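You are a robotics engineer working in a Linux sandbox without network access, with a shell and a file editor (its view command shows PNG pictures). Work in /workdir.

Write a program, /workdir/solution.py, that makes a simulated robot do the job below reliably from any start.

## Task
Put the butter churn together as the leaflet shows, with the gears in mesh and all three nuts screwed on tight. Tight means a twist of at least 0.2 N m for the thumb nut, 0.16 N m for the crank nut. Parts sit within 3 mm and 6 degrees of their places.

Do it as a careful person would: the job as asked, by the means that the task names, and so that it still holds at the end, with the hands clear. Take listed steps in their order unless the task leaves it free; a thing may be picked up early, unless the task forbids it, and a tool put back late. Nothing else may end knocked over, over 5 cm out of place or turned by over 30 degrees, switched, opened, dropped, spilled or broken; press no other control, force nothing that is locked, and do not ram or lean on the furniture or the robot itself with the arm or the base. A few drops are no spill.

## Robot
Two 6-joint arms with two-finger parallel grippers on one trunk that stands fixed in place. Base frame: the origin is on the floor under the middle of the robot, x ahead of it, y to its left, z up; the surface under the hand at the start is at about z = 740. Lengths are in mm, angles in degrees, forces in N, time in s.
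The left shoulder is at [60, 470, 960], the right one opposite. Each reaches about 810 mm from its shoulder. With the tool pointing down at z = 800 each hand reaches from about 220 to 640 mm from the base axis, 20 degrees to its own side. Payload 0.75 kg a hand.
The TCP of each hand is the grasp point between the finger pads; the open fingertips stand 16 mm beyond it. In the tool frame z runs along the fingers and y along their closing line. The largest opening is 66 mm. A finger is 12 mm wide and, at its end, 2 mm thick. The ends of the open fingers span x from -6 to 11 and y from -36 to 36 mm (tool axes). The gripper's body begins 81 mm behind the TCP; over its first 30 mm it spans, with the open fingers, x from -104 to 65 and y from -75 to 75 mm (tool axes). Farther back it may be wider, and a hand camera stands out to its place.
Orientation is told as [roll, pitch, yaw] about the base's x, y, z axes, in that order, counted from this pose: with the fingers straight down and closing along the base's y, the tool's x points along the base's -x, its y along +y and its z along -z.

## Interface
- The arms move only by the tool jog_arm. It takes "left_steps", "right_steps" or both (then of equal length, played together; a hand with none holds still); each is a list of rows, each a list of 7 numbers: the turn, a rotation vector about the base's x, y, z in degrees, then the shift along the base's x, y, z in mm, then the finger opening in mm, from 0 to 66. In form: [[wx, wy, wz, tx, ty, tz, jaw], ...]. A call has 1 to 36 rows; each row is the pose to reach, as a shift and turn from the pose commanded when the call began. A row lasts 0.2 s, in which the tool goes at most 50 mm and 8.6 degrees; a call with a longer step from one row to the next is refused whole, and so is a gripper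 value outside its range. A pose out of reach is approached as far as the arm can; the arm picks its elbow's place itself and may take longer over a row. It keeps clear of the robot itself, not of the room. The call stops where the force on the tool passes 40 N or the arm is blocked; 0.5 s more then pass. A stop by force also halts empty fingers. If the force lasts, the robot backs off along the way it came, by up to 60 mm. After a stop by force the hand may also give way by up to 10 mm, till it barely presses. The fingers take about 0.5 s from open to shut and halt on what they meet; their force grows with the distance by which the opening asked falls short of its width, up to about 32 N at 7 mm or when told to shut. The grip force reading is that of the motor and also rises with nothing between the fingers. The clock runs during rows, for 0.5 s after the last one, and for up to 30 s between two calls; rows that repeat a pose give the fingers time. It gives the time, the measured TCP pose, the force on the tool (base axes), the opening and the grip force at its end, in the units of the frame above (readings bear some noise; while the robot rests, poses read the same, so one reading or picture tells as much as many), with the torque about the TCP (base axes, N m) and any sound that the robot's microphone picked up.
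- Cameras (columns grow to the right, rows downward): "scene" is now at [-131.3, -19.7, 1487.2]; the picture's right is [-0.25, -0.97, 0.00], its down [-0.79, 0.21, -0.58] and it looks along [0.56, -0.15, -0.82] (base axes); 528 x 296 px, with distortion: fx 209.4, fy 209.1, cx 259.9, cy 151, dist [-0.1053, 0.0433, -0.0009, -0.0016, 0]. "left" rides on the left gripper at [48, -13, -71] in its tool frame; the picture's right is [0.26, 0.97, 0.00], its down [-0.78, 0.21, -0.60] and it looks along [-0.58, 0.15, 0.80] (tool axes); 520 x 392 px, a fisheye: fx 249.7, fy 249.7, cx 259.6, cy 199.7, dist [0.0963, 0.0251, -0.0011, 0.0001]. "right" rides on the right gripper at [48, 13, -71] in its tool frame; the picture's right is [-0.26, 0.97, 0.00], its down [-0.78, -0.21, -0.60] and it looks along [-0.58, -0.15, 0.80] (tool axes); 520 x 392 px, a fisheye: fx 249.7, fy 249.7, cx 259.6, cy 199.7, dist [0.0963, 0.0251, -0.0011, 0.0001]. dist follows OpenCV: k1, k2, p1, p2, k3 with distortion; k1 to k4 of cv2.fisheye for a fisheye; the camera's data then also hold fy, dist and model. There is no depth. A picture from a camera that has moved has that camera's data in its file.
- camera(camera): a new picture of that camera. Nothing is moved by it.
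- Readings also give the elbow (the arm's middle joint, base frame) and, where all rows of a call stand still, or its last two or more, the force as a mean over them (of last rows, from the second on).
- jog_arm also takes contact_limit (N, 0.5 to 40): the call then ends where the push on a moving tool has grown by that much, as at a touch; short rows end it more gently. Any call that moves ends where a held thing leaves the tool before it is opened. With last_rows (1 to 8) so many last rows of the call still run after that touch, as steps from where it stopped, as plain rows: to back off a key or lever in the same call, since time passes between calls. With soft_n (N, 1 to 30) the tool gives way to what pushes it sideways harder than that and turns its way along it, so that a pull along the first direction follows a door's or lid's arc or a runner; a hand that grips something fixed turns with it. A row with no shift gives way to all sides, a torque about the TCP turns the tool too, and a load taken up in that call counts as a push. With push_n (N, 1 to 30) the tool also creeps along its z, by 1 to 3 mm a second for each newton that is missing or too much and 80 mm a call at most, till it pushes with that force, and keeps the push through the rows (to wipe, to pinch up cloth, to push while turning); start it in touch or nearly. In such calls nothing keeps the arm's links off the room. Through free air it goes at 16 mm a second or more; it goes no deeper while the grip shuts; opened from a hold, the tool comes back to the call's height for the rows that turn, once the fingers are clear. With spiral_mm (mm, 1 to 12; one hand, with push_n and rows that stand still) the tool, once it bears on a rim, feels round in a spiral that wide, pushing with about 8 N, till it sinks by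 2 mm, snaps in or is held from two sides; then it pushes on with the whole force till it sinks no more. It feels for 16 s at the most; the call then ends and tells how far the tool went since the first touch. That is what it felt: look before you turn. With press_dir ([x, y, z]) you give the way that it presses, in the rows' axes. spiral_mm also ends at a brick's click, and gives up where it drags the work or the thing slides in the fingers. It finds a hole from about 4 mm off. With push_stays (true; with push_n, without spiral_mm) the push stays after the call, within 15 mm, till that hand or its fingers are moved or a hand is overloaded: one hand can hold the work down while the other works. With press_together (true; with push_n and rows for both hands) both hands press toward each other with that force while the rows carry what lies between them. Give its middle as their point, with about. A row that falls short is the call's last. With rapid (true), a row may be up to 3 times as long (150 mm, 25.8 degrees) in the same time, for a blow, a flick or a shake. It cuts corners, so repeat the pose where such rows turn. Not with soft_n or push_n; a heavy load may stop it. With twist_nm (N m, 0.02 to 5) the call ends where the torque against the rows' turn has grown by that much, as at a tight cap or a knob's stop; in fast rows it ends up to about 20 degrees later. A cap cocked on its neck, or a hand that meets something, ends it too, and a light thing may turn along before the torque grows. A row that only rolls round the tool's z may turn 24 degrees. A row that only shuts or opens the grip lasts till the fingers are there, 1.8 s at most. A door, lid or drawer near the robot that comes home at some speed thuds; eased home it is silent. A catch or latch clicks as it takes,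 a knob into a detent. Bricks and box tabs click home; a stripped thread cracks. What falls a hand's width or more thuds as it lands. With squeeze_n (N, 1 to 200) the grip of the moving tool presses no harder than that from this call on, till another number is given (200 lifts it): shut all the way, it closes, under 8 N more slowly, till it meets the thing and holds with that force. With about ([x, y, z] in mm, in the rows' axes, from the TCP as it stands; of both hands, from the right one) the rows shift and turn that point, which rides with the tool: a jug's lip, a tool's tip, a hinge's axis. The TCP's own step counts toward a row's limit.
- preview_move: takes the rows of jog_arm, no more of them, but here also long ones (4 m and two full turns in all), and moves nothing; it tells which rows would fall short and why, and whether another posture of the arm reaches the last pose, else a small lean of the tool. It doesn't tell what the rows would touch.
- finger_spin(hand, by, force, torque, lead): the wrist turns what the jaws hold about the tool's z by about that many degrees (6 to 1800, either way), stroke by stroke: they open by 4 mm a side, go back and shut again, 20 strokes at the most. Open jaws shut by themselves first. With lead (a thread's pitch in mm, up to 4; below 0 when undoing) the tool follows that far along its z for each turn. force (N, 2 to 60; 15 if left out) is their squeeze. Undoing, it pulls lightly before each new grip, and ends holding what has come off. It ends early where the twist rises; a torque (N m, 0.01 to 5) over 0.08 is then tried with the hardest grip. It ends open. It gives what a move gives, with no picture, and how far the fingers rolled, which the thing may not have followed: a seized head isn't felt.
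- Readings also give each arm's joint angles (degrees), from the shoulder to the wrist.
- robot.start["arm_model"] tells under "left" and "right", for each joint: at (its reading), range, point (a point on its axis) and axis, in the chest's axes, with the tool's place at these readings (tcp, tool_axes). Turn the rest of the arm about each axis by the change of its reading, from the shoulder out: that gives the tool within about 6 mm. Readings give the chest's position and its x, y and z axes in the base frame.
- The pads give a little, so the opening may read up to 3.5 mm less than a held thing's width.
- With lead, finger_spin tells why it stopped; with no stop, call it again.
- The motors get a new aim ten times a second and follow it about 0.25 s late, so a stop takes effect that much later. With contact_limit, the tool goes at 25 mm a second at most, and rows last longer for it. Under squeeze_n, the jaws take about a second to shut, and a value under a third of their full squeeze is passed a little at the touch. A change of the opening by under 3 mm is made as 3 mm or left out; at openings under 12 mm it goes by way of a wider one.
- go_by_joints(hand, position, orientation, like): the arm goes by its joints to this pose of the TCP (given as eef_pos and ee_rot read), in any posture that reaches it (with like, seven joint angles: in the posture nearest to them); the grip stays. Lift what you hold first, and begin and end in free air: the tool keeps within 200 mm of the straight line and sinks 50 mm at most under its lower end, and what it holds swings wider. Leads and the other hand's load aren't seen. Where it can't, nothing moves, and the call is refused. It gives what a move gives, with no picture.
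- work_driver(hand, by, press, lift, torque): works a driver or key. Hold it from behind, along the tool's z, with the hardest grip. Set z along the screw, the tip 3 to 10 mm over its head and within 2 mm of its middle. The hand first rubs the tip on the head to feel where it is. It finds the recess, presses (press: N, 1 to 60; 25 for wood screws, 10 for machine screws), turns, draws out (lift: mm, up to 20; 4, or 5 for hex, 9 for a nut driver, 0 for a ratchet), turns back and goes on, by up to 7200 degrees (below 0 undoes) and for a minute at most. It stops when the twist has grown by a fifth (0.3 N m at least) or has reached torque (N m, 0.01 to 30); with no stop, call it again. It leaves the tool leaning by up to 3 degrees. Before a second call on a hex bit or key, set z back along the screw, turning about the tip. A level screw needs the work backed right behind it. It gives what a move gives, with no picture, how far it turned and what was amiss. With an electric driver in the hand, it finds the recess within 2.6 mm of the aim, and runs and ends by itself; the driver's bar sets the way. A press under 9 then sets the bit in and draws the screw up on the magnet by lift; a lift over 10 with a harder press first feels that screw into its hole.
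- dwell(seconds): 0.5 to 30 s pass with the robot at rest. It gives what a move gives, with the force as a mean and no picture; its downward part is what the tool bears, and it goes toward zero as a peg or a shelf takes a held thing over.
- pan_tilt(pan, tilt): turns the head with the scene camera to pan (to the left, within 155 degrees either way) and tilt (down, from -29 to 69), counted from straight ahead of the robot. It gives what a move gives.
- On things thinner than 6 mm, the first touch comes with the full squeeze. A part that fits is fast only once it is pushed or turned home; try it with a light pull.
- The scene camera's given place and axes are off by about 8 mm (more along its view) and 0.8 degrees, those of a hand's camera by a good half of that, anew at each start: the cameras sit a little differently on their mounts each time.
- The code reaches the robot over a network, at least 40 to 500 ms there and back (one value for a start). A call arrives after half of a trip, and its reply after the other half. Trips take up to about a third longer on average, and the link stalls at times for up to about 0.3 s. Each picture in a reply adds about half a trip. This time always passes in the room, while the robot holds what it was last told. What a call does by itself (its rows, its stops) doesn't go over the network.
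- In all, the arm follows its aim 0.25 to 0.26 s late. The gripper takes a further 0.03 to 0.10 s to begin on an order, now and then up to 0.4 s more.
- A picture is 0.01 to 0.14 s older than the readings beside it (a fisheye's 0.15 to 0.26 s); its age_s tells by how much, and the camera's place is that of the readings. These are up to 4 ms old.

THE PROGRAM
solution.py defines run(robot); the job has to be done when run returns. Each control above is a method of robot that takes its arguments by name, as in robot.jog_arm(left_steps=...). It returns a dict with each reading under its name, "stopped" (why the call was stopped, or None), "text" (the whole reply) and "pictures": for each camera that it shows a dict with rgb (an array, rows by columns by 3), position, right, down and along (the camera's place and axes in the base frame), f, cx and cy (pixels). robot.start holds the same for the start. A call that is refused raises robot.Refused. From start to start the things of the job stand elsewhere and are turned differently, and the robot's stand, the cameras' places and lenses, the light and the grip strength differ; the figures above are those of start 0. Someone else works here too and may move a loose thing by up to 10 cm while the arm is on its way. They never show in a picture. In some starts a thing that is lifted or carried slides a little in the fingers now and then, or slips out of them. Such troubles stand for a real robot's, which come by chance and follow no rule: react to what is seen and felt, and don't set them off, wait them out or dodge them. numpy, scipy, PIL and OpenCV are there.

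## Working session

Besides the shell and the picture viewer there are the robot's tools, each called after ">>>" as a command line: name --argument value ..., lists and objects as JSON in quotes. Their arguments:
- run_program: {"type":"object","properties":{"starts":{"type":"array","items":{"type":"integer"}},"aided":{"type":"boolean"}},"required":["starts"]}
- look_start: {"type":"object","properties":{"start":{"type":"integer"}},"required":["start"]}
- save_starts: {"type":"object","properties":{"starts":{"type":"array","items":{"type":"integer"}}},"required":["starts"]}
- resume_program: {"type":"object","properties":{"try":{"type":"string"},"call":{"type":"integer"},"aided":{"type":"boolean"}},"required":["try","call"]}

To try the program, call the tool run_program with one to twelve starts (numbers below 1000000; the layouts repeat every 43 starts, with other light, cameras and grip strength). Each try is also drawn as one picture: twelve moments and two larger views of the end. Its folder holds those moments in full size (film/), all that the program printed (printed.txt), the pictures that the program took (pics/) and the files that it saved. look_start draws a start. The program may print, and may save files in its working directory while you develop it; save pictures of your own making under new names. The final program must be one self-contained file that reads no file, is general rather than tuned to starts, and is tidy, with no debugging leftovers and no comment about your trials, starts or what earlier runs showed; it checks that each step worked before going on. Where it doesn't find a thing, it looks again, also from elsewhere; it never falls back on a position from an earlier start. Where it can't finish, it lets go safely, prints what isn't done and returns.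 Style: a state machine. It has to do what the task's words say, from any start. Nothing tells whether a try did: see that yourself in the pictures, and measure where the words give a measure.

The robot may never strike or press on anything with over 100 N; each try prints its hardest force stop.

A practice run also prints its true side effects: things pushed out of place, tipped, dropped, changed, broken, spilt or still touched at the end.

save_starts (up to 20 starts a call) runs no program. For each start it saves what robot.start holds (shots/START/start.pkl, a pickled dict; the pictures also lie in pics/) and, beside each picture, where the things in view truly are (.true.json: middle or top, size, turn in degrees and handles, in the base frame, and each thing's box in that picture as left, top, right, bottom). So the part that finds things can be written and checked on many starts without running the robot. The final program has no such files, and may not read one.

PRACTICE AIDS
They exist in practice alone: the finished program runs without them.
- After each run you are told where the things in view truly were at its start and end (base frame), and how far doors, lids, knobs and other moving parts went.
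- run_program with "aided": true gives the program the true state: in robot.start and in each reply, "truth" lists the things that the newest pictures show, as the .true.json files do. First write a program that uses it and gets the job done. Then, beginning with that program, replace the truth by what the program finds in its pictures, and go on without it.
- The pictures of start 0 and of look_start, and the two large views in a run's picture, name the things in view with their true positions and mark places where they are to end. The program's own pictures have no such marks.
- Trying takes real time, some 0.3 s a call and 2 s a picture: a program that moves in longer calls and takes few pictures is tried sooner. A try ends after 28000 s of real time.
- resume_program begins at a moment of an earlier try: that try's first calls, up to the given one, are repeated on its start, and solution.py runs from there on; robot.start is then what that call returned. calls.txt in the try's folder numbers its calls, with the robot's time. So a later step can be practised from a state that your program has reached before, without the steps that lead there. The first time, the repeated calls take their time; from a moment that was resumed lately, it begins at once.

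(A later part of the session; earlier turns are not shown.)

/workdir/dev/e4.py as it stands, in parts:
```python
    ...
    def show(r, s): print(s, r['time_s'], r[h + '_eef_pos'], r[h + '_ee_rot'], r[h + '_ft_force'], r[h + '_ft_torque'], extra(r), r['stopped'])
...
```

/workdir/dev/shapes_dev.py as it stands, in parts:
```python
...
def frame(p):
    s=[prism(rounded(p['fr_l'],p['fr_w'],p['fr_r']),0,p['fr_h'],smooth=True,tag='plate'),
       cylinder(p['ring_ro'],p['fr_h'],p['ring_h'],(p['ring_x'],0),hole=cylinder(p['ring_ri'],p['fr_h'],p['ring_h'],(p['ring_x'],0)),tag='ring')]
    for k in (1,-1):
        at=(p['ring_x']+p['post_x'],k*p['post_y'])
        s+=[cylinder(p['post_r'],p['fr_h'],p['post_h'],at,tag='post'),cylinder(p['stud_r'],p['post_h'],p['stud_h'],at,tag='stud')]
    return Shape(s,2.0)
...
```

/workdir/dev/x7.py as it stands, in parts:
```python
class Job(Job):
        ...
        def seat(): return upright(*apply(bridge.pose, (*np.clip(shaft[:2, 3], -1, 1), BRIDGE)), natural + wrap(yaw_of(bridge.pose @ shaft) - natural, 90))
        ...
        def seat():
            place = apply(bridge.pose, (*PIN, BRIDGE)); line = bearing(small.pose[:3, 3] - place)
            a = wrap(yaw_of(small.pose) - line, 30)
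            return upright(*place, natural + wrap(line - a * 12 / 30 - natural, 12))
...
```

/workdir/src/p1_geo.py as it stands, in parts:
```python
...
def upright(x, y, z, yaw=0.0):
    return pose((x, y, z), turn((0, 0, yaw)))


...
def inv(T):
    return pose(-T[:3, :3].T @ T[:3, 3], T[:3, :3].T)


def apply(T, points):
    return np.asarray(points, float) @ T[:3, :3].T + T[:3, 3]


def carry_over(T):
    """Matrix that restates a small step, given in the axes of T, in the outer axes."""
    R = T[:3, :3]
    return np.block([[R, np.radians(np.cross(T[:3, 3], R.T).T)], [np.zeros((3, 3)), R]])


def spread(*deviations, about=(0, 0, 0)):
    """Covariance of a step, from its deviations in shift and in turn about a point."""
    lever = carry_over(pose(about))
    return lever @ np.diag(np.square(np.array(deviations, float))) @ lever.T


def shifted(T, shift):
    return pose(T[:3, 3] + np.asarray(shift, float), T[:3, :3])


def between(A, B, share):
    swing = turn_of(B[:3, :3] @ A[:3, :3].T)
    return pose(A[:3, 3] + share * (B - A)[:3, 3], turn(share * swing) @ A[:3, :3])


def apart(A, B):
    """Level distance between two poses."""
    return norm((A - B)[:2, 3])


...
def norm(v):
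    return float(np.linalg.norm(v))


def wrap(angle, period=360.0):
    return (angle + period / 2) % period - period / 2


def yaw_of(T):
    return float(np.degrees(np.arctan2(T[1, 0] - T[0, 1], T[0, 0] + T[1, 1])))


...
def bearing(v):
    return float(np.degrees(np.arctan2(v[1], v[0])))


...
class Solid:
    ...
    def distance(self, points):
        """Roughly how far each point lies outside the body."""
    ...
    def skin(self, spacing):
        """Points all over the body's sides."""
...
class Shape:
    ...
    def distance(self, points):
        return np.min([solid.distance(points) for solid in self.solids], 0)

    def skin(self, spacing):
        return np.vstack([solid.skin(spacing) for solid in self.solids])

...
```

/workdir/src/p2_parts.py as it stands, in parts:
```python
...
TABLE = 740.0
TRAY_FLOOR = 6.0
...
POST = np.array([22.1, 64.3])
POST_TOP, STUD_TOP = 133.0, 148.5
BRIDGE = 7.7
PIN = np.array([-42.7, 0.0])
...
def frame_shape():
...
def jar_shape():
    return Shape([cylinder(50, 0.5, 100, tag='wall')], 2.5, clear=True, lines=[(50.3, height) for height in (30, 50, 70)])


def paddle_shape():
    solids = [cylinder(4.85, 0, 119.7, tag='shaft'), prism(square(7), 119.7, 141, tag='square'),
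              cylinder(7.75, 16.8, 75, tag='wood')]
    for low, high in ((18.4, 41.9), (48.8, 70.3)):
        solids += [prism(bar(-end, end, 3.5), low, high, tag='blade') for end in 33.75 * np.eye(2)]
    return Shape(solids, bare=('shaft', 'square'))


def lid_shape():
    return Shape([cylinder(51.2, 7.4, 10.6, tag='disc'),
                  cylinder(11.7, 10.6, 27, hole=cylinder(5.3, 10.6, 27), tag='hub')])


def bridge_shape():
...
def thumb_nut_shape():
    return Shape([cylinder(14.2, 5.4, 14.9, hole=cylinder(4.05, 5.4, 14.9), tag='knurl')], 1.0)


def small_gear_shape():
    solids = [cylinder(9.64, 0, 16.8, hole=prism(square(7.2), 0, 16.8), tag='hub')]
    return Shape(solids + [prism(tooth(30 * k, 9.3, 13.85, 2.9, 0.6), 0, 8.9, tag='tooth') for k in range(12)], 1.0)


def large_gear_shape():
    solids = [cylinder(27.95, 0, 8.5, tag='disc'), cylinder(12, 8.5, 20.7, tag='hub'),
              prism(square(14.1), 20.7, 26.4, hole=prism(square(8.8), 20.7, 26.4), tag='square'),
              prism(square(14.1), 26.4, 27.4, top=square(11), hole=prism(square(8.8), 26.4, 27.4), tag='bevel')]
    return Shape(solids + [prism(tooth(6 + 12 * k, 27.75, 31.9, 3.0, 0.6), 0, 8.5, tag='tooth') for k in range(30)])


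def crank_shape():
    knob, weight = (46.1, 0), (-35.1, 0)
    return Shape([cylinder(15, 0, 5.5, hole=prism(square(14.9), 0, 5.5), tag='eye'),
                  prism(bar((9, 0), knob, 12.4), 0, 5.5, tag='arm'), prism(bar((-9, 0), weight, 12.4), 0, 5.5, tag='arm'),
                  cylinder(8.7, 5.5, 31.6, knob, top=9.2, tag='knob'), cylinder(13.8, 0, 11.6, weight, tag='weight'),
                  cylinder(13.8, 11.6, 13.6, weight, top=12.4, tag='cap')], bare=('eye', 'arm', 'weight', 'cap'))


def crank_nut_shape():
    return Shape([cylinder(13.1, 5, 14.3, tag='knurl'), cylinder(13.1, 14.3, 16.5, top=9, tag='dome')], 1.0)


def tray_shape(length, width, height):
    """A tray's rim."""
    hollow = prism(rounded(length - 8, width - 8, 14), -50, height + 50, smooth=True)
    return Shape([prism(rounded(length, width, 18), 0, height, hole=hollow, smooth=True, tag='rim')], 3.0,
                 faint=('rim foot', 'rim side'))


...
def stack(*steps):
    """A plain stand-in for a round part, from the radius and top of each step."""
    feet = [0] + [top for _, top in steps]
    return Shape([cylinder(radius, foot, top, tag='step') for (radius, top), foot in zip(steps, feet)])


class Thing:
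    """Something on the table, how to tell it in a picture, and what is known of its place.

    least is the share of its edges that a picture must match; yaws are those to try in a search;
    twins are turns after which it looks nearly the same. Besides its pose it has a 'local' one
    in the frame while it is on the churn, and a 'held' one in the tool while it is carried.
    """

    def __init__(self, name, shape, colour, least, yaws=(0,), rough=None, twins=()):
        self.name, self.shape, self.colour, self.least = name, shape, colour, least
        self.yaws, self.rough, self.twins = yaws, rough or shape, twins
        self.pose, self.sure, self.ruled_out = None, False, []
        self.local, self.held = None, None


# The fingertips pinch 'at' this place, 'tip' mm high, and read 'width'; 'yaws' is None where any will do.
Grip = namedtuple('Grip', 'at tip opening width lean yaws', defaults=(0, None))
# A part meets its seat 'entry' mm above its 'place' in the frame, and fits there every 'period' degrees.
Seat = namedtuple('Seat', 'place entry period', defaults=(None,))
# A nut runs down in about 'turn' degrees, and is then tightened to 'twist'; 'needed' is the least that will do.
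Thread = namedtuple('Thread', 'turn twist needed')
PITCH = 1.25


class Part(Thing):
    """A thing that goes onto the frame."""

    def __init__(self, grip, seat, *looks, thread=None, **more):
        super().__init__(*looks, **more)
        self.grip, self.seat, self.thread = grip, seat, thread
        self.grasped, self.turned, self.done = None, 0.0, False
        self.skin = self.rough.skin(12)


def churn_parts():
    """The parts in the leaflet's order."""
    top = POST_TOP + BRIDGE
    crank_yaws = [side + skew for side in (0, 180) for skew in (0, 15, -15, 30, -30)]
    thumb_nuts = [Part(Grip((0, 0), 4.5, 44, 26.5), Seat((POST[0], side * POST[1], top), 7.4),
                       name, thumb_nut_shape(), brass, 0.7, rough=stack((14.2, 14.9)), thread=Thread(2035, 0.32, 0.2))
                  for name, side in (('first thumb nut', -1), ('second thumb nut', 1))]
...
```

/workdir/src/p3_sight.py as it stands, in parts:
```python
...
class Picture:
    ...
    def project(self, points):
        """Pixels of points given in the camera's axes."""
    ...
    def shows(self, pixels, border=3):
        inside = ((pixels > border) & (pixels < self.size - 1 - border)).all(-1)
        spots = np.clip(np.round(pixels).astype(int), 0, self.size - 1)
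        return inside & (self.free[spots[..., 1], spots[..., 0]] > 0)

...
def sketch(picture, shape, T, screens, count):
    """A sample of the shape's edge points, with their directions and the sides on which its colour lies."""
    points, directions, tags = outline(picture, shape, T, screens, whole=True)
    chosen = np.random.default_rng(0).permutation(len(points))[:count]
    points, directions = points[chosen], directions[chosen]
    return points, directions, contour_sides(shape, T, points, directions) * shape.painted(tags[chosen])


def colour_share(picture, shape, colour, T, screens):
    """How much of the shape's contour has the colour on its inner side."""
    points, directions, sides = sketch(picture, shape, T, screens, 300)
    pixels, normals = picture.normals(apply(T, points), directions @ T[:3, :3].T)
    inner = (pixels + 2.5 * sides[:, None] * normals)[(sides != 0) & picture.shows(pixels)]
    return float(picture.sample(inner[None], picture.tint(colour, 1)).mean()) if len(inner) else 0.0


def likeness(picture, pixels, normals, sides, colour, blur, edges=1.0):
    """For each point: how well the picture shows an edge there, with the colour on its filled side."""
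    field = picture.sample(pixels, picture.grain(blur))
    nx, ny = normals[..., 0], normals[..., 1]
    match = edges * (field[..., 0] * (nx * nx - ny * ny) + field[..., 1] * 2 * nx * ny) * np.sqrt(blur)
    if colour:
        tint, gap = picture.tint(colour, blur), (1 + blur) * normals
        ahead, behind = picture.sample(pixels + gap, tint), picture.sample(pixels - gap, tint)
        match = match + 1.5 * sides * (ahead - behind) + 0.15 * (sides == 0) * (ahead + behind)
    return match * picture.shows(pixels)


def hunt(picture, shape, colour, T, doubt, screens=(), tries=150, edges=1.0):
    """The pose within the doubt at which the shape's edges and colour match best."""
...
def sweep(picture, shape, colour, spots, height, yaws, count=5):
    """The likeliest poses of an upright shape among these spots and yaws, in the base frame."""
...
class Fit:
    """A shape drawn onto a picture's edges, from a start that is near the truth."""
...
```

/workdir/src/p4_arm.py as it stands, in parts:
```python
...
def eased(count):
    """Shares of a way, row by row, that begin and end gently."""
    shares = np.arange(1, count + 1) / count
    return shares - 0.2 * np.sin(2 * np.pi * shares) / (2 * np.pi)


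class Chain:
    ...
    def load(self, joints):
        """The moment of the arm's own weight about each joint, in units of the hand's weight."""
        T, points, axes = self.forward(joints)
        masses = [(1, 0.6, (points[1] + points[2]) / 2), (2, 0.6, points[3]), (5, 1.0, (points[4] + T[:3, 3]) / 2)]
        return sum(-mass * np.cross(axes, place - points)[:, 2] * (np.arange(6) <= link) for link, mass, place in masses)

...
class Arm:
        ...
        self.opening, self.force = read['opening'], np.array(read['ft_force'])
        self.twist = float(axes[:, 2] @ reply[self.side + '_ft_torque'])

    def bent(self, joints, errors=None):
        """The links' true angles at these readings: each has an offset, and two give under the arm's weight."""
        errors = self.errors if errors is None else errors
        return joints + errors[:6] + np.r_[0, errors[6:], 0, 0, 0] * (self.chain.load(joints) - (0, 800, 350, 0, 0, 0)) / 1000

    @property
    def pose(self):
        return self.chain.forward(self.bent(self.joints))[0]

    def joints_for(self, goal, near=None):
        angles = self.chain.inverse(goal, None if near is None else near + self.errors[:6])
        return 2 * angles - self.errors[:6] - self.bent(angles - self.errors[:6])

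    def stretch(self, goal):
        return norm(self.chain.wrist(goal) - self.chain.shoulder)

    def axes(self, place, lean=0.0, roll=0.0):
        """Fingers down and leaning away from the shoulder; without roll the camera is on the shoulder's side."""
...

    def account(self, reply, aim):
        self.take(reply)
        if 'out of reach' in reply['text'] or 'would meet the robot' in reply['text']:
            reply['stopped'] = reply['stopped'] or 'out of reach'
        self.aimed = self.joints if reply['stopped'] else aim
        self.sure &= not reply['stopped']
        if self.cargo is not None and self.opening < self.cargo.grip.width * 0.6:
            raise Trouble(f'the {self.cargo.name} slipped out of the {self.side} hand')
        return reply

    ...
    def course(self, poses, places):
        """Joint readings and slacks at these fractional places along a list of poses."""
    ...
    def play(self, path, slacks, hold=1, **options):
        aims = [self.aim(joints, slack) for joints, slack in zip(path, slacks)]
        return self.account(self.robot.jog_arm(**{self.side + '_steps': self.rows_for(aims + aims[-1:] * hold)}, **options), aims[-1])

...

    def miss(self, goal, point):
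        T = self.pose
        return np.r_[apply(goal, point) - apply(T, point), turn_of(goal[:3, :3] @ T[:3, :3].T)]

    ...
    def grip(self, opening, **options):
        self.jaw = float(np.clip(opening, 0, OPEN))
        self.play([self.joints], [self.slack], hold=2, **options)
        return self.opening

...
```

```bash
cd /workdir/dev; cat /tmp/bash_jobs.1000/10a64a467829/stderr; cp /tmp/a.pkl /tmp/b.pkl . ; cat > d6.py <<'E'
import pickle,numpy as np
np.set_printoptions(suppress=True, linewidth=220, precision=2)
R=sum((pickle.load(open(f,'rb')) for f in ('a.pkl','b.pkl')),[])
print(len(R),'sweep time',sum({(r['run'],r['n'],r['name']):r['t'] for r in R}.values()),'fit time',sum(r['t1'] for r in R))
K=['sweep','support','e1','c1','e2','c2','cs']
for name in dict.fromkeys(r['name'] for r in R):
    Q=[r for r in R if r['name']==name]; T=[r for r in Q if r['d']<25]; F=[r for r in Q if r['d']>=25]
    best={}
    for r in T: k=(r['run'],r['n'],round(r['seen'][0,3]/40),round(r['seen'][1,3]/40)); best[k]=max(best.get(k,r),r,key=lambda r:r['e1']+r['c1'])
    T=list(best.values())
    print('==',name,len(T),len(F))
    print('  true10/50 ',' '.join(f"{k} {np.percentile([r[k] for r in T],10):.2f}/{np.median([r[k] for r in T]):.2f}" for k in K))
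    if F: print('  false90/mx',' '.join(f"{k} {np.percentile([r[k] for r in F],90):.2f}/{max([r[k] for r in F]):.2f}" for k in K))
    S=lambda r:r['support']+r['e1']+r['c1']
    print('  per run best true',[round(float(max([S(r) for r in T if r['run']==u] or [0])),2) for u in dict.fromkeys(r['run'] for r in R)],'best false',[round(float(max([S(r) for r in F if r['run']==u] or [0])),2) for u in dict.fromkeys(r['run'] for r in R)])
E
python3 d6.py
```

```text
real	9m55.945s
user	18m40.353s
sys	0m1.548s
2591 sweep time 732.0343692302704 fit time 378.16997170448303
== tray0 15 162
  true10/50  sweep 1.21/1.53 support 0.93/0.97 e1 0.85/0.91 c1 0.59/0.99 e2 1.05/1.14 c2 0.55/0.92 cs 0.94/0.98
  false90/mx sweep 0.65/0.87 support 0.52/0.67 e1 0.43/0.52 c1 0.48/0.68 e2 0.54/0.68 c2 0.48/0.65 cs 0.90/1.00
  per run best true [2.9, 2.95, 3.05, 3.13, 3.07, 3.06] best false [1.37, 1.42, 1.38, 1.68, 1.45, 1.48]
== tray1 20 194
  true10/50  sweep 0.93/1.14 support 0.86/0.92 e1 0.68/0.80 c1 0.50/0.59 e2 0.83/0.99 c2 0.45/0.56 cs 0.65/0.90
  false90/mx sweep 0.90/1.17 support 0.65/0.88 e1 0.57/0.73 c1 0.59/0.83 e2 0.70/0.91 c2 0.55/0.80 cs 0.93/1.00
  per run best true [2.6, 2.42, 2.39, 2.81, 2.89, 2.32] best false [1.9, 1.64, 1.87, 2.08, 2.22, 1.79]
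== jar 28 184
  true10/50  sweep 0.33/0.50 support 0.41/0.63 e1 0.28/0.47 c1 0.00/0.00 e2 0.34/0.57 c2 0.00/0.00 cs 1.00/1.00
  false90/mx sweep 0.49/0.72 support 0.33/0.43 e1 0.37/0.52 c1 0.00/0.00 e2 0.50/0.69 c2 0.00/0.00 cs 1.00/1.00
  per run best true [1.29, 1.24, 1.23, 1.23, 1.13, 1.28] best false [0.75, 0.85, 0.81, 0.84, 0.83, 0.87]
== paddle 26 237
  true10/50  sweep 0.41/0.70 support 0.39/0.67 e1 0.32/0.43 c1 0.09/0.42 e2 0.36/0.46 c2 0.12/0.39 cs 0.35/0.87
  false90/mx sweep 0.47/0.58 support 0.35/0.51 e1 0.25/0.40 c1 0.25/0.31 e2 0.31/0.51 c2 0.27/0.31 cs 0.97/1.00
  per run best true [1.72, 1.61, 1.67, 1.78, 1.64, 1.79] best false [0.7, 0.81, 1.0, 0.79, 0.86, 0.93]
== lid 29 223
  true10/50  sweep 0.55/0.65 support 0.75/0.83 e1 0.56/0.63 c1 0.00/0.00 e2 0.62/0.71 c2 0.00/0.00 cs 1.00/1.00
  false90/mx sweep 0.51/0.67 support 0.47/0.71 e1 0.42/0.61 c1 0.00/0.00 e2 0.53/0.76 c2 0.00/0.00 cs 1.00/1.00
  per run best true [1.62, 1.61, 1.54, 1.53, 1.45, 1.72] best false [0.86, 1.24, 1.15, 1.28, 1.17, 0.97]
== bridge 28 120
  true10/50  sweep 0.89/1.28 support 0.76/0.83 e1 0.55/0.66 c1 0.35/0.68 e2 0.59/0.75 c2 0.36/0.62 cs 0.44/0.90
  false90/mx sweep 0.61/0.87 support 0.41/0.50 e1 0.32/0.37 c1 0.30/0.38 e2 0.40/0.47 c2 0.30/0.39 cs 0.61/0.74
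  per run best true [2.33, 2.29, 2.39, 2.5, 2.31, 1.9] best false [0.94, 1.08, 1.05, 1.19, 0.85, 1.11]
== first thumb nut 57 194
  true10/50  sweep 0.57/0.92 support 0.61/0.88 e1 0.37/0.65 c1 0.14/0.78 e2 0.43/0.75 c2 0.11/0.79 cs 0.16/0.87
  false90/mx sweep 1.24/1.73 support 0.60/0.75 e1 0.57/0.80 c1 0.59/0.82 e2 0.67/0.98 c2 0.66/0.82 cs 0.74/0.95
  per run best true [2.65, 2.81, 2.6, 2.86, 2.65, 2.81] best false [1.95, 2.03, 2.07, 1.84, 1.5, 1.84]
== small gear 39 223
  true10/50  sweep 0.44/0.88 support 0.48/0.59 e1 -0.04/-0.00 c1 0.28/0.43 e2 -0.11/-0.07 c2 0.32/0.43 cs 0.35/0.55
  false90/mx sweep 1.40/1.65 support 0.38/0.52 e1 0.19/0.27 c1 0.23/0.61 e2 0.23/0.32 c2 0.28/0.59 cs 0.74/0.95
  per run best true [1.08, 1.39, 1.44, 1.31, 1.03, 0.92] best false [0.81, 0.88, 0.78, 0.72, 0.76, 0.78]
== large gear 40 115
  true10/50  sweep 0.37/0.67 support 0.18/0.56 e1 -0.07/0.01 c1 0.08/0.34 e2 -0.11/-0.04 c2 0.09/0.38 cs 0.21/0.46
  false90/mx sweep 0.55/0.60 support 0.23/0.53 e1 0.07/0.14 c1 0.20/0.27 e2 0.09/0.16 c2 0.24/0.33 cs 0.71/0.99
  per run best true [1.1, 1.28, 1.32, 1.35, 1.31, 1.0] best false [0.31, 0.35, 0.36, 0.73, 0.82, 0.2]
== crank 12 280
  true10/50  sweep 0.66/0.78 support 0.59/0.70 e1 0.39/0.55 c1 0.18/0.22 e2 0.38/0.63 c2 0.18/0.21 cs 0.85/0.92
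  false90/mx sweep 0.63/0.78 support 0.40/0.53 e1 0.27/0.42 c1 0.30/0.37 e2 0.31/0.53 c2 0.31/0.37 cs 1.00/1.00
  per run best true [1.5, 1.64, 1.5, 1.69, 1.64, 1.58] best false [1.03, 0.95, 0.95, 1.02, 0.92, 1.16]
== crank nut 25 252
  true10/50  sweep 1.09/1.49 support 0.61/0.84 e1 0.53/0.70 c1 0.55/0.74 e2 0.58/0.77 c2 0.55/0.71 cs 0.53/0.63
  false90/mx sweep 1.11/1.35 support 0.66/0.97 e1 0.59/0.87 c1 0.48/0.77 e2 0.71/1.11 c2 0.52/0.65 cs 0.90/1.00
  per run best true [3.19, 2.49, 2.54, 2.64, 2.61, 2.73] best false [1.69, 1.78, 1.63, 1.76, 1.77, 2.06]
```

```bash
cd /workdir/dev; python3 - <<'E'
import json,glob,numpy as np
for s in range(20):
    T={}
    for f in sorted(glob.glob(f'/workdir/shots/{s}/pics/*.true.json')):
        d=json.load(open(f)); d=d['things'] if isinstance(d,dict) and 'things' in d else d
        for t in d: T[(t['name'],tuple(np.round(t['centre'][:2])))]=t
    fy=[t['centre'][1] for t in T.values() if t['name']=='churn frame']; fy=fy[0] if fy else 0
    print(s,'fy',round(fy),' '.join(f"{t['name'].replace('churn ','').replace('enamel ','').replace(' ','')[:6]}({t['centre'][0]:.0f},{t['centre'][1]-fy:.0f},{t['yaw']:.0f}{'t' if t['foot_top_z'][0]<743 else ''})" for t in sorted(T.values(),key=lambda t:t['name']) if 'leaflet' not in t['name'] and 'lid' not in t['name']))
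E
```

```text
0 fy -60 bridge(578,-220,-90) frame(523,0,-90t) jar(591,161,-90) paddle(589,408,-90) crank(263,-369,99t) crankn(445,-253,26) tray(518,-250,-90t) tray(589,280,-90t) largeg(456,-168,-90) smallg(538,-152,-90) thumbn(593,-348,-90) thumbn(547,-334,178)Traceback (most recent call last):
  File "<stdin>", line 8, in <module>
  File "<stdin>", line 8, in <genexpr>
KeyError: 'yaw'
```

```bash
cd /workdir/dev; python3 - <<'E'
import json,glob,numpy as np
for s in range(20):
    T={}
    for f in sorted(glob.glob(f'/workdir/shots/{s}/pics/*.true.json')):
        d=json.load(open(f)); d=d['things'] if isinstance(d,dict) and 'things' in d else d
        for t in d: T[(t['name'],tuple(np.round(t['centre'][:2])))]=t
    fy=[t['centre'][1] for t in T.values() if t['name']=='churn frame']; fy=fy[0] if fy else 0
    print(s,'fy',round(fy),' '.join(f"{t['name'].replace('churn ','').replace('enamel ','').replace(' ','')[:6]}({t['centre'][0]:.0f},{t['centre'][1]-fy:.0f}{',%.0f'%t.get('yaw',0) if t['name'] in ('crank','churn bridge','churn frame','enamel tray') else ''}{'t' if t['foot_top_z'][0]<743 and 'tray' not in t['name'] else ''})" for t in sorted(T.values(),key=lambda t:t['name']) if 'leaflet' not in t['name'] and 'lid' not in t['name'] and 'jar' not in t['name']))
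E
```

```text
0 fy -60 bridge(578,-220,-90) frame(523,0,-90t) paddle(589,408) crank(263,-369,99t) crankn(445,-253) tray(518,-250,-90) tray(589,280,-90) largeg(456,-168) smallg(538,-152) thumbn(593,-348) thumbn(547,-334)Traceback (most recent call last):
  File "<stdin>", line 8, in <module>
  File "<stdin>", line 8, in <genexpr>
KeyError: 'foot_top_z'
```

```bash
cd /workdir/dev; python3 - <<'E'
import json,glob,numpy as np
for s in range(20):
    T={}
    for f in sorted(glob.glob(f'/workdir/shots/{s}/pics/*.true.json')):
        d=json.load(open(f)); d=d['things'] if isinstance(d,dict) and 'things' in d else d
        for t in d:
            if 'foot_top_z' in t: T[(t['name'],tuple(np.round(t['centre'][:2])))]=t
    fy=[t['centre'][1] for t in T.values() if t['name']=='churn frame']; fy=fy[0] if fy else 0
    print(s,'fy',round(fy),' '.join(f"{t['name'].replace('churn ','').replace('enamel ','').replace(' ','')[:6]}({t['centre'][0]:.0f},{t['centre'][1]-fy:.0f}{',%.0f'%t.get('yaw',0) if t['name'] in ('crank','churn bridge','churn frame','enamel tray') else ''}{'t' if t['foot_top_z'][0]<743 and 'tray' not in t['name'] else ''})" for t in sorted(T.values(),key=lambda t:t['name']) if 'leaflet' not in t['name'] and 'lid' not in t['name'] and 'jar' not in t['name']))
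E
```

```text
0 fy -60 bridge(578,-220,-90) frame(523,0,-90t) paddle(589,408) crank(263,-369,99t) crankn(445,-253) tray(518,-250,-90) tray(589,280,-90) largeg(456,-168) smallg(538,-152) thumbn(593,-348) thumbn(547,-334)
1 fy 40 bridge(578,-220,-90) frame(523,0,-90t) paddle(542,455) coffee(627,660) crank(295,-319,-155t) crankn(501,-261) tray(518,-250,-90) largeg(456,-168) smallg(538,-152) tablet(490,855) thumbn(619,-338) thumbn(569,-340)
2 fy 40 bridge(578,-220,-90) frame(523,0,-90t) paddle(589,408) coffee(627,660) crank(421,-417,158t) crankn(498,-270) tray(517,-250,-90) largeg(456,-168) smallg(538,-152) tablet(490,855) thumbn(679,-423t) thumbn(505,-350)
3 fy 90 bridge(578,-220,-90) frame(523,0,-90t) paddle(544,443) crank(433,-298,-90) crankn(492,-342) tray(518,-250,-90) largeg(456,-168) smallg(538,-152) thumbn(510,-400t) thumbn(551,-330)
4 fy 40 bridge(578,-220,-90) frame(523,0,-90t) paddle(615,403) crank(433,-298,-90) crankn(498,-270) tray(589,280,-90) tray(518,-250,-90) largeg(456,-168) smallg(538,-152) thumbn(619,-352) thumbn(528,-348)
5 fy 40 bridge(578,-220,-90) frame(523,0,-90t) paddle(558,402) coffee(627,660) crank(433,-298,-90) crankn(499,-360) tray(518,-250,-90) largeg(456,-168) smallg(538,-152) tablet(490,855) thumbn(595,-334) thumbn(496,-316)
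6 fy -66 bridge(578,-214,-90) frame(540,0,-87t) paddle(566,449) crank(433,-292,-90) crankn(498,-264) tray(518,-244,-90) tray(589,286,-90) largeg(456,-162) smallg(538,-146) thumbn(615,-324) thumbn(509,-355)
7 fy 40 bridge(578,-220,-90) frame(523,0,-90t) paddle(589,408) coffee(627,660) crank(433,-298,-90) crankn(498,-270) largeg(456,-168) smallg(538,-152) tablet(490,855) thumbn(597,-356) thumbn(480,-327)
8 fy -10 bridge(578,-220,-90) frame(523,0,-90t) paddle(543,440) coffee(627,660) crank(342,-308,173t) crankn(480,-278) tray(518,-250,-90) largeg(456,-168) smallg(538,-152) tablet(490,855) thumbn(593,-348) thumbn(504,-328)
9 fy 40 bridge(578,-220,-90) frame(523,0,-90t) paddle(553,444) crank(282,-292,87t) crankn(498,-270) tray(518,-250,-90) tray(589,280,-90) largeg(456,-168) smallg(538,-152) thumbn(593,-348) thumbn(494,-328)
10 fy 40 bridge(578,-220,-90) frame(523,0,-90t) paddle(566,409) crank(367,-283,-75t) crankn(458,-274) tray(518,-250,-90) tray(589,280,-90) largeg(456,-168) smallg(538,-152) thumbn(613,-355) thumbn(528,-348)
11 fy -60 bridge(578,-220,-90) frame(523,0,-90t) paddle(577,429) coffee(627,660) crank(433,-298,-90) crankn(498,-270) tray(518,-250,-90) largeg(456,-168) smallg(538,-152) tablet(490,855) thumbn(617,-353) thumbn(528,-348)
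12 fy -60 bridge(578,-220,-90) frame(523,0,-90t) paddle(556,444) crank(320,-355,-65t) crankn(459,-314) tray(518,-250,-90) tray(589,280,-90) largeg(456,-168) smallg(538,-152) thumbn(613,-348) thumbn(467,-359)
13 fy 40 bridge(578,-220,-90) frame(523,0,-90t) paddle(564,420) coffee(627,660) crank(330,-277,152t) crankn(474,-242) tray(518,-250,-90) largeg(456,-168) smallg(538,-152) tablet(490,855) thumbn(621,-359) thumbn(519,-356)
14 fy 40 bridge(578,-220,-90) frame(523,0,-90t) paddle(589,408) coffee(627,660) crank(274,-295,110t) crankn(488,-298) tray(518,-250,-90) largeg(456,-168) smallg(538,-152) tablet(490,855) thumbn(615,-343) thumbn(556,-332)
15 fy -60 bridge(578,-220,-90) frame(523,0,-90t) paddle(568,454) crank(294,-264,64t) crankn(494,-335) tray(518,-250,-90) tray(564,326,-92) largeg(456,-168) smallg(455,-232) thumbn(647,-399t) thumbn(456,-290)
16 fy -18 bridge(578,-212,-90) frame(522,0,-91t) paddle(566,438) crank(433,-290,-90) crankn(498,-262) tray(518,-242,-90) tray(589,288,-90) largeg(456,-160) smallg(538,-144) thumbn(593,-340) thumbn(528,-340)
17 fy 39 bridge(578,-219,-90) frame(521,0,-91t) paddle(531,449) coffee(627,661) crank(286,-265,91t) crankn(498,-269) tray(518,-249,-90) largeg(456,-167) smallg(538,-151) tablet(490,856) thumbn(619,-342) thumbn(483,-362)
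18 fy 40 bridge(578,-220,-90) frame(523,0,-90t) paddle(624,443) coffee(627,660) crank(298,-274,-108t) crankn(482,-327) tray(518,-250,-90) largeg(456,-168) smallg(538,-152) tablet(490,855) thumbn(593,-348) thumbn(480,-266)
19 fy 40 bridge(578,-220,-90) frame(523,0,-90t) paddle(593,432) crank(279,-277,-69t) crankn(497,-290) tray(518,-250,-90) tray(589,280,-90) largeg(456,-168) smallg(538,-152) thumbn(621,-353) thumbn(528,-348)
```

```bash
cd /workdir; python3 - <<'E'
import re
s=open('src/p2_parts.py').read()
a=s.index('class Thing:')
s=s[:a]+'''class Thing:
    """Something on the table, how to tell it in a picture, and what is known of its place.

    least is the share of its edges that a picture must match where it is expected, and telling the score
    that it needs elsewhere; yaws are those to try in a search; twins are turns after which it looks nearly
    the same. Besides its pose it has a 'local' one in the frame while it is on the churn, and a 'held' one
    in the tool while it is carried.
    """

    def __init__(self, name, shape, colour, least, telling, yaws=(0,), rough=None, twins=()):
        self.name, self.shape, self.colour, self.least, self.telling = name, shape, colour, least, telling
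        self.yaws, self.rough, self.twins = yaws, rough or shape, twins
        self.round = len(yaws) == 1 and not twins
        self.pose, self.sure, self.misses = None, False, []
        self.local, self.held = None, None


# The fingertips close 'at' this place, 'tip' mm high, and then read 'width'. 'yaws' is None where any will do;
# 'pinch' is the point of the tool that meets the part.
Grip = namedtuple('Grip', 'at tip opening width lean yaws pinch', defaults=(0, None, (3, 0, 9)))
# A part meets what it goes 'on' at 'entry' mm above its 'place' in the frame, and fits every 'period' degrees.
# The hand steers by the 'guide'. A part with a 'door' comes in from that side instead of from above.
Seat = namedtuple('Seat', 'place entry on guide period door', defaults=('frame', 'frame', None, None))
# A nut runs down in about 'turn' degrees, and is then tightened to 'twist'; 'needed' is the least that will do.
Thread = namedtuple('Thread', 'turn twist needed')
PITCH = 1.25


class Part(Thing):
    """A thing that goes onto the frame, with the hand that puts it there."""

    def __init__(self, side, grip, seat, *looks, thread=None, **more):
        super().__init__(*looks, **more)
        self.side, self.grip, self.seat, self.thread = side, grip, seat, thread
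        self.grasped, self.turned, self.done = None, 0.0, False
        self.skin = self.rough.skin(12)


def churn_parts():
    """The parts in the leaflet's order."""
    top, on_axis = POST_TOP + BRIDGE, (0, 0, 9)
    crank_yaws = [side + skew for side in (0, 180) for skew in (0, 15, -15, 30, -30)]
    thumb_nuts = [
        Part('right', Grip((0, 0), 4.5, 44, 26.5, pinch=on_axis), Seat((POST[0], side * POST[1], top), 7.4, guide='bridge'),
             name, thumb_nut_shape(), brass, 0.65, 1.9, rough=stack((14.2, 14.9)), thread=Thread(2035, 0.32, 0.2))
        for name, side in (('first thumb nut', -1), ('second thumb nut', 1))]
    return [
        Part('left', Grip((0, -48.6), 71, 26, 4.0, 20), Seat((0, 0, 11.5), 5.0, door=(100, 0, 40)),
             'jar', jar_shape(), None, 0.42, 0.95),
        Part('left', Grip((0, 0), 103, 36, 8.6, 20), Seat((0, 0, 18), 10.0, 'jar'),
             'paddle', paddle_shape(), wood, 0.42, 1.15, range(0, 90, 15)),
        Part('left', Grip((0, 0), 12.8, 44, 22.6, 10), Seat((0, 0, 106), 53.0, 'paddle'),
             'lid', lid_shape(), None, 0.55, 1.25),
        Part('right', Grip((-24, 0), 0.6, 36, 17.5, 10, (0, 180)), Seat((0, 0, POST_TOP), 15.5, period=360),
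             'bridge', bridge_shape(), green, 0.5, 1.4, range(0, 360, 10)),
        *thumb_nuts,
        Part('right', Grip((0, 0), 10.3, 36, 17.9), Seat((0, 0, top), 18.3, 'paddle', 'bridge', 90),
             'small gear', small_gear_shape(), brass, 0.45, 0.82, rough=stack((12.5, 8.9), (9.6, 16.8)), twins=(30, 60)),
        Part('right', Grip((0, 0), 11.8, 40, 23.4), Seat((*PIN, top), 36.2, 'bridge', 'bridge', 12),
             'large gear', large_gear_shape(), red, 0.42, 0.85, rough=stack((30.5, 8.5), (12, 20.7), (8, 27.4)),
             twins=range(12, 180, 12)),
        Part('right', Grip((0, 0), 0.7, 46, 28.9, 0, crank_yaws), Seat((*PIN, top + 21), 6.7, 'large gear', 'large gear', 90),
             'crank', crank_shape(), wood, 0.45, 1.2, range(0, 360, 10)),
        Part('right', Grip((0, 0), 7.5, 40, 24.7, pinch=on_axis), Seat((*PIN, POST_TOP + 37.2), 6.9, 'large gear', 'large gear'),
             'crank nut', crank_nut_shape(), black, 0.55, 2.0, thread=Thread(1920, 0.28, 0.16))]
'''
open('src/p2_parts.py','w').write(s)
s=open('src/p3_sight.py').read()
a=s.index('def colour_share'); b=s.index('def likeness')
s=s[:a]+s[b:]
open('src/p3_sight.py','w').write(s)
s=open('src/p4_arm.py').read()
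s=s.replace('''    def miss(self, goal, point):''','''    def slide(self, goal):
        """A short straight move while the tool may be touching something."""
        return self.play(*self.course([self.pose, goal], eased(int(norm((goal - self.pose)[:3, 3]) / 5) + 2)))

    def miss(self, goal, point):''')
s=s.replace('''        if self.cargo is not None and self.opening < self.cargo.grip.width * 0.6:
''','''        if self.dropped:
''').replace('''    def account(self, reply, aim):''','''    @property
    def dropped(self):
        return self.cargo is not None and self.opening < 0.6 * self.cargo.grip.width

    def account(self, reply, aim):''')
open('src/p4_arm.py','w').write(s)
E
cat > src/p5_bench.py <<'E'
# ---------------------------------------------------------------- the table and what stands on it

NEAR_SIDE, FAR_SIDE, HALF_WIDTH = 180.0, 720.0, 660.0
SIGHT, CLOSE_SIGHT = 520.0, 340.0
STANDS = [(295, -55), (280, -45), (265, -35), (250, -30)]
RESTING = spread(9, 9, 2.5, 0.3, 0.3, 6)
KNOWN = spread(2.5, 2.5, 1.2, 0.3, 0.3, 2)
VIEW_DOUBT = spread(1.2, 1.2, 1.2, 0.3, 0.3, 0.3)


def table_spots(picture, step, sight=SIGHT):
    """A grid over the part of the table that a picture shows."""
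    spots = np.mgrid[NEAR_SIDE:FAR_SIDE:step, -HALF_WIDTH:HALF_WIDTH:step].reshape(2, -1).T
    seen = apply(inv(picture.camera), np.c_[spots, np.full(len(spots), TABLE + 15)])
    return spots[picture.shows(picture.project(seen)) & (np.linalg.norm(seen, axis=1) < sight) & (seen[:, 2] > 0)]


def levelled(T):
    return upright(*T[:3, 3], yaw_of(T))


class Bench:
    """All that is known of the frame, the parts and the trays."""

    def __init__(self):
        self.frame = Thing('frame', frame_shape(), green, 0.42, 1.0, range(-180, 180, 15), twins=(180,))
        self.frame.local = np.eye(4)
        self.trays = [Thing('tray', tray_shape(*size), white, 0.65, 2.0, range(0, 180, 6)) for size in ((245, 270, 14), (118, 355, 20))]
        self.parts = churn_parts()
        self.named = {thing.name: thing for thing in (self.frame, *self.parts)}

    def loose(self):
        return [part for part in self.parts if part.local is None and part.held is None]

    def known(self):
        return [thing for thing in (self.frame, *self.trays, *self.parts) if thing.pose is not None]

    def rested(self, T):
        """The pose stood upright on the table or on a tray, unless it lies on top of something else."""
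        if T[2, 3] > TABLE + 25:
            return levelled(T)
        in_tray = any(tray.sure and tray.shape.solids[0].hole.distance(apply(inv(tray.pose), [T[:3, 3]]))[0] < 0
                      for tray in self.trays)
        return upright(*T[:2, 3], TABLE + TRAY_FLOOR * in_tray, yaw_of(T))

    def gap(self, points, margins=0.0, without=None):
        """How much room these points have, beyond their margins, from all that stands about."""
        gap, margins = 30.0, np.broadcast_to(margins, len(points))
        for thing in self.known():
            if thing is not without and thing.held is None:
                local = apply(inv(thing.pose), points)
                near = (np.hypot(local[:, 0], local[:, 1]) < thing.rough.radius + 40) & (local[:, 2] < thing.rough.height + 40)
                if near.any():
                    gap = min(gap, float((thing.rough.distance(local[near]) - margins[near]).min()))
        return gap

    # -- the churn

    def move_churn(self, T):
        for thing in (self.frame, *self.parts):
            if thing.local is not None:
                thing.pose = T @ thing.local

    def mount(self, part, T):
        """Notes that a part sits on the churn, by where its top is."""
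        local = inv(self.frame.pose) @ T
        part.local = upright(*apply(local, (0, 0, part.shape.height))[:2], part.seat.place[2], yaw_of(local))
        part.pose, part.sure = self.frame.pose @ part.local, True

    def seats(self, part):
        """The poses in the frame in which a part fits onto what it goes on."""
        on = self.named[part.seat.on]
        place = apply(on.local, np.subtract(part.seat.place, (0, 0, 0) if on is self.frame else on.seat.place))
        yaw = yaw_of(on.local)
        if part.name == 'large gear':
            pinion = self.named['small gear'].local
            line = bearing(pinion[:3, 3] - place)
            yaw = line - wrap(yaw_of(pinion) - line, 30) * 12 / 30
        return [upright(*place, yaw + more) for more in range(0, 360, part.seat.period or 10)]

    def lane(self):
        """The frame's way to a stand where both hands reach it from above: first nearer, then sideways."""
        start = upright(*self.frame.pose[:2, 3], TABLE, yaw_of(self.frame.pose))
        for x, y in STANDS:
            corners = [start, shifted(start, (x - start[0, 3], 0, 0)), upright(x, y, TABLE, 180 * round(yaw_of(start) / 180))]
            lane = [between(A, B, share) for A, B in zip(corners, corners[1:])
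                    for share in np.linspace(0, 1, int(apart(A, B) / 70) + 2)[1:]]
            if not any(self.swept(tray, tray.pose, lane[-2:]) for tray in self.trays if tray.sure):
                break
        return lane

    def swept(self, thing, T, lane):
        points = apply(T, thing.rough.points) * (1, 1, 0) + (0, 0, TABLE + 5)
        return any(self.frame.shape.solids[0].distance(apply(inv(U), points)).min() < 12 for U in lane)

    def hinders(self, part, T, lane):
        """Whether a part would be in the frame's way, or too near its posts to be picked up."""
        posts = apply(lane[-1], [(POST[0], side * POST[1], 0) for side in (1, -1)])
        return np.linalg.norm((posts - T[:3, 3])[:, :2], axis=1).min() < 105 or T[2, 3] < TABLE + 3 and self.swept(part, T, lane)

    # -- seeing

    @staticmethod
    def shown(picture, thing, T, sight=SIGHT + 60):
        """The share of a thing that a picture would show."""
        points = apply(inv(picture.camera) @ T, thing.rough.points)
        return float((picture.shows(picture.project(points)) & (np.linalg.norm(points, axis=1) < sight)).mean())

    def measure(self, picture, thing, expected, doubt, camera=VIEW_DOUBT, twins=False):
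        """Fits a thing near where it is expected. The fit tells where it was 'seen', its 'score' and whether it is 'good'."""
        view = inv(picture.camera)
        screens = [(other.rough, view @ other.pose) for other in self.known()
                   if other is not thing and other.sure and apart(other.pose, expected) < 150]

        def belief(T):
            lever = carry_over(inv(T))
            return T, doubt + lever @ camera @ lever.T

        def match(T):
            points, directions, sides = sketch(picture, thing.shape, T, screens, 900)
            pixels, normals = picture.normals(apply(T, points)[None], directions[None] @ T[:3, :3].T)
            return float(likeness(picture, pixels, normals, sides, thing.colour, 1).sum() / max(picture.shows(pixels).sum(), 1))

        prior = belief(view @ expected)
        fit = Fit(picture, thing.shape, hunt(picture, thing.shape, thing.colour, *prior, screens)[0], *prior, screens)
        if twins and thing.twins and fit.count:
            twist = max((upright(0, 0, 0, yaw) for yaw in (0, *thing.twins)), key=lambda twist: match(fit.pose @ twist))
            fit = Fit(picture, thing.shape, fit.pose @ twist, *belief(prior[0] @ twist), screens)
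        fit.seen, fit.good = picture.camera @ fit.pose, fit.support >= thing.least and fit.count >= 25
        fit.score = fit.support + match(fit.pose) if fit.good else 0.0
        return fit

    def review(self, picture, wanted):
        """Checks the places of the loose parts that a picture shows from near by, and seeks those that are gone."""
        checked = [part for part in self.loose() if part.pose is not None
                   and (part is wanted or self.shown(picture, part, part.pose, CLOSE_SIGHT) > 0.8)]
        for part in checked:
            fit, part.sure = self.measure(picture, part, part.pose, RESTING), False
            if fit.good and not any(other.sure for other in self.overlapping(part, fit.seen)):
                self.note(part, fit.seen)
        self.discover([picture], checked)

    def discover(self, pictures, things):
        """Looks all over the pictures for those things whose places are not known, and trusts the best finds first."""
        finds = []
        for picture, thing in itertools.product(pictures, [thing for thing in things if not thing.sure]):
            spots = table_spots(picture, 7.0 if thing in self.trays else 3.5)
            for _, T in sweep(picture, thing.rough, thing.colour, spots, TABLE + 3, thing.yaws):
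                if self.shown(picture, thing, T) > 0.7 and not any(other.sure for other in self.overlapping(thing, T)):
                    fit = self.measure(picture, thing, T, spread(3, 3, 3, 0.3, 0.3, 10))
                    if fit.score > thing.telling:
                        finds.append((fit.score / thing.telling * 0.8 ** sum(apart(T, U) < 20 for U in thing.misses), thing, fit.seen))
        for _, thing, T in sorted(finds, key=lambda find: (find[1] not in self.trays, -find[0])):
            if not thing.sure and not any(other.sure for other in self.overlapping(thing, T)):
                self.note(thing, T)

    def overlapping(self, thing, T):
        def within(a, A, b, B):
            return b.rough.distance(apply(inv(B) @ A, [(0, 0, 6), a.rough.heart])).min() < 6
        if thing in self.trays:
            return [tray for tray in self.trays if tray is not thing and tray.sure and apart(tray.pose, T) < 170]
        return [other for other in self.known() if other is not thing and other not in self.trays and T[2, 3] < TABLE + 25
                and (within(thing, T, other, other.pose) or within(other, other.pose, thing, T))]

    def note(self, thing, T):
        for other in self.overlapping(thing, T):
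            if other.local is None:
                other.pose = None
        thing.pose, thing.sure = upright(*T[:2, 3], TABLE, yaw_of(T)) if thing in self.trays else self.rested(T), True
E
```

```text
(no output)
```

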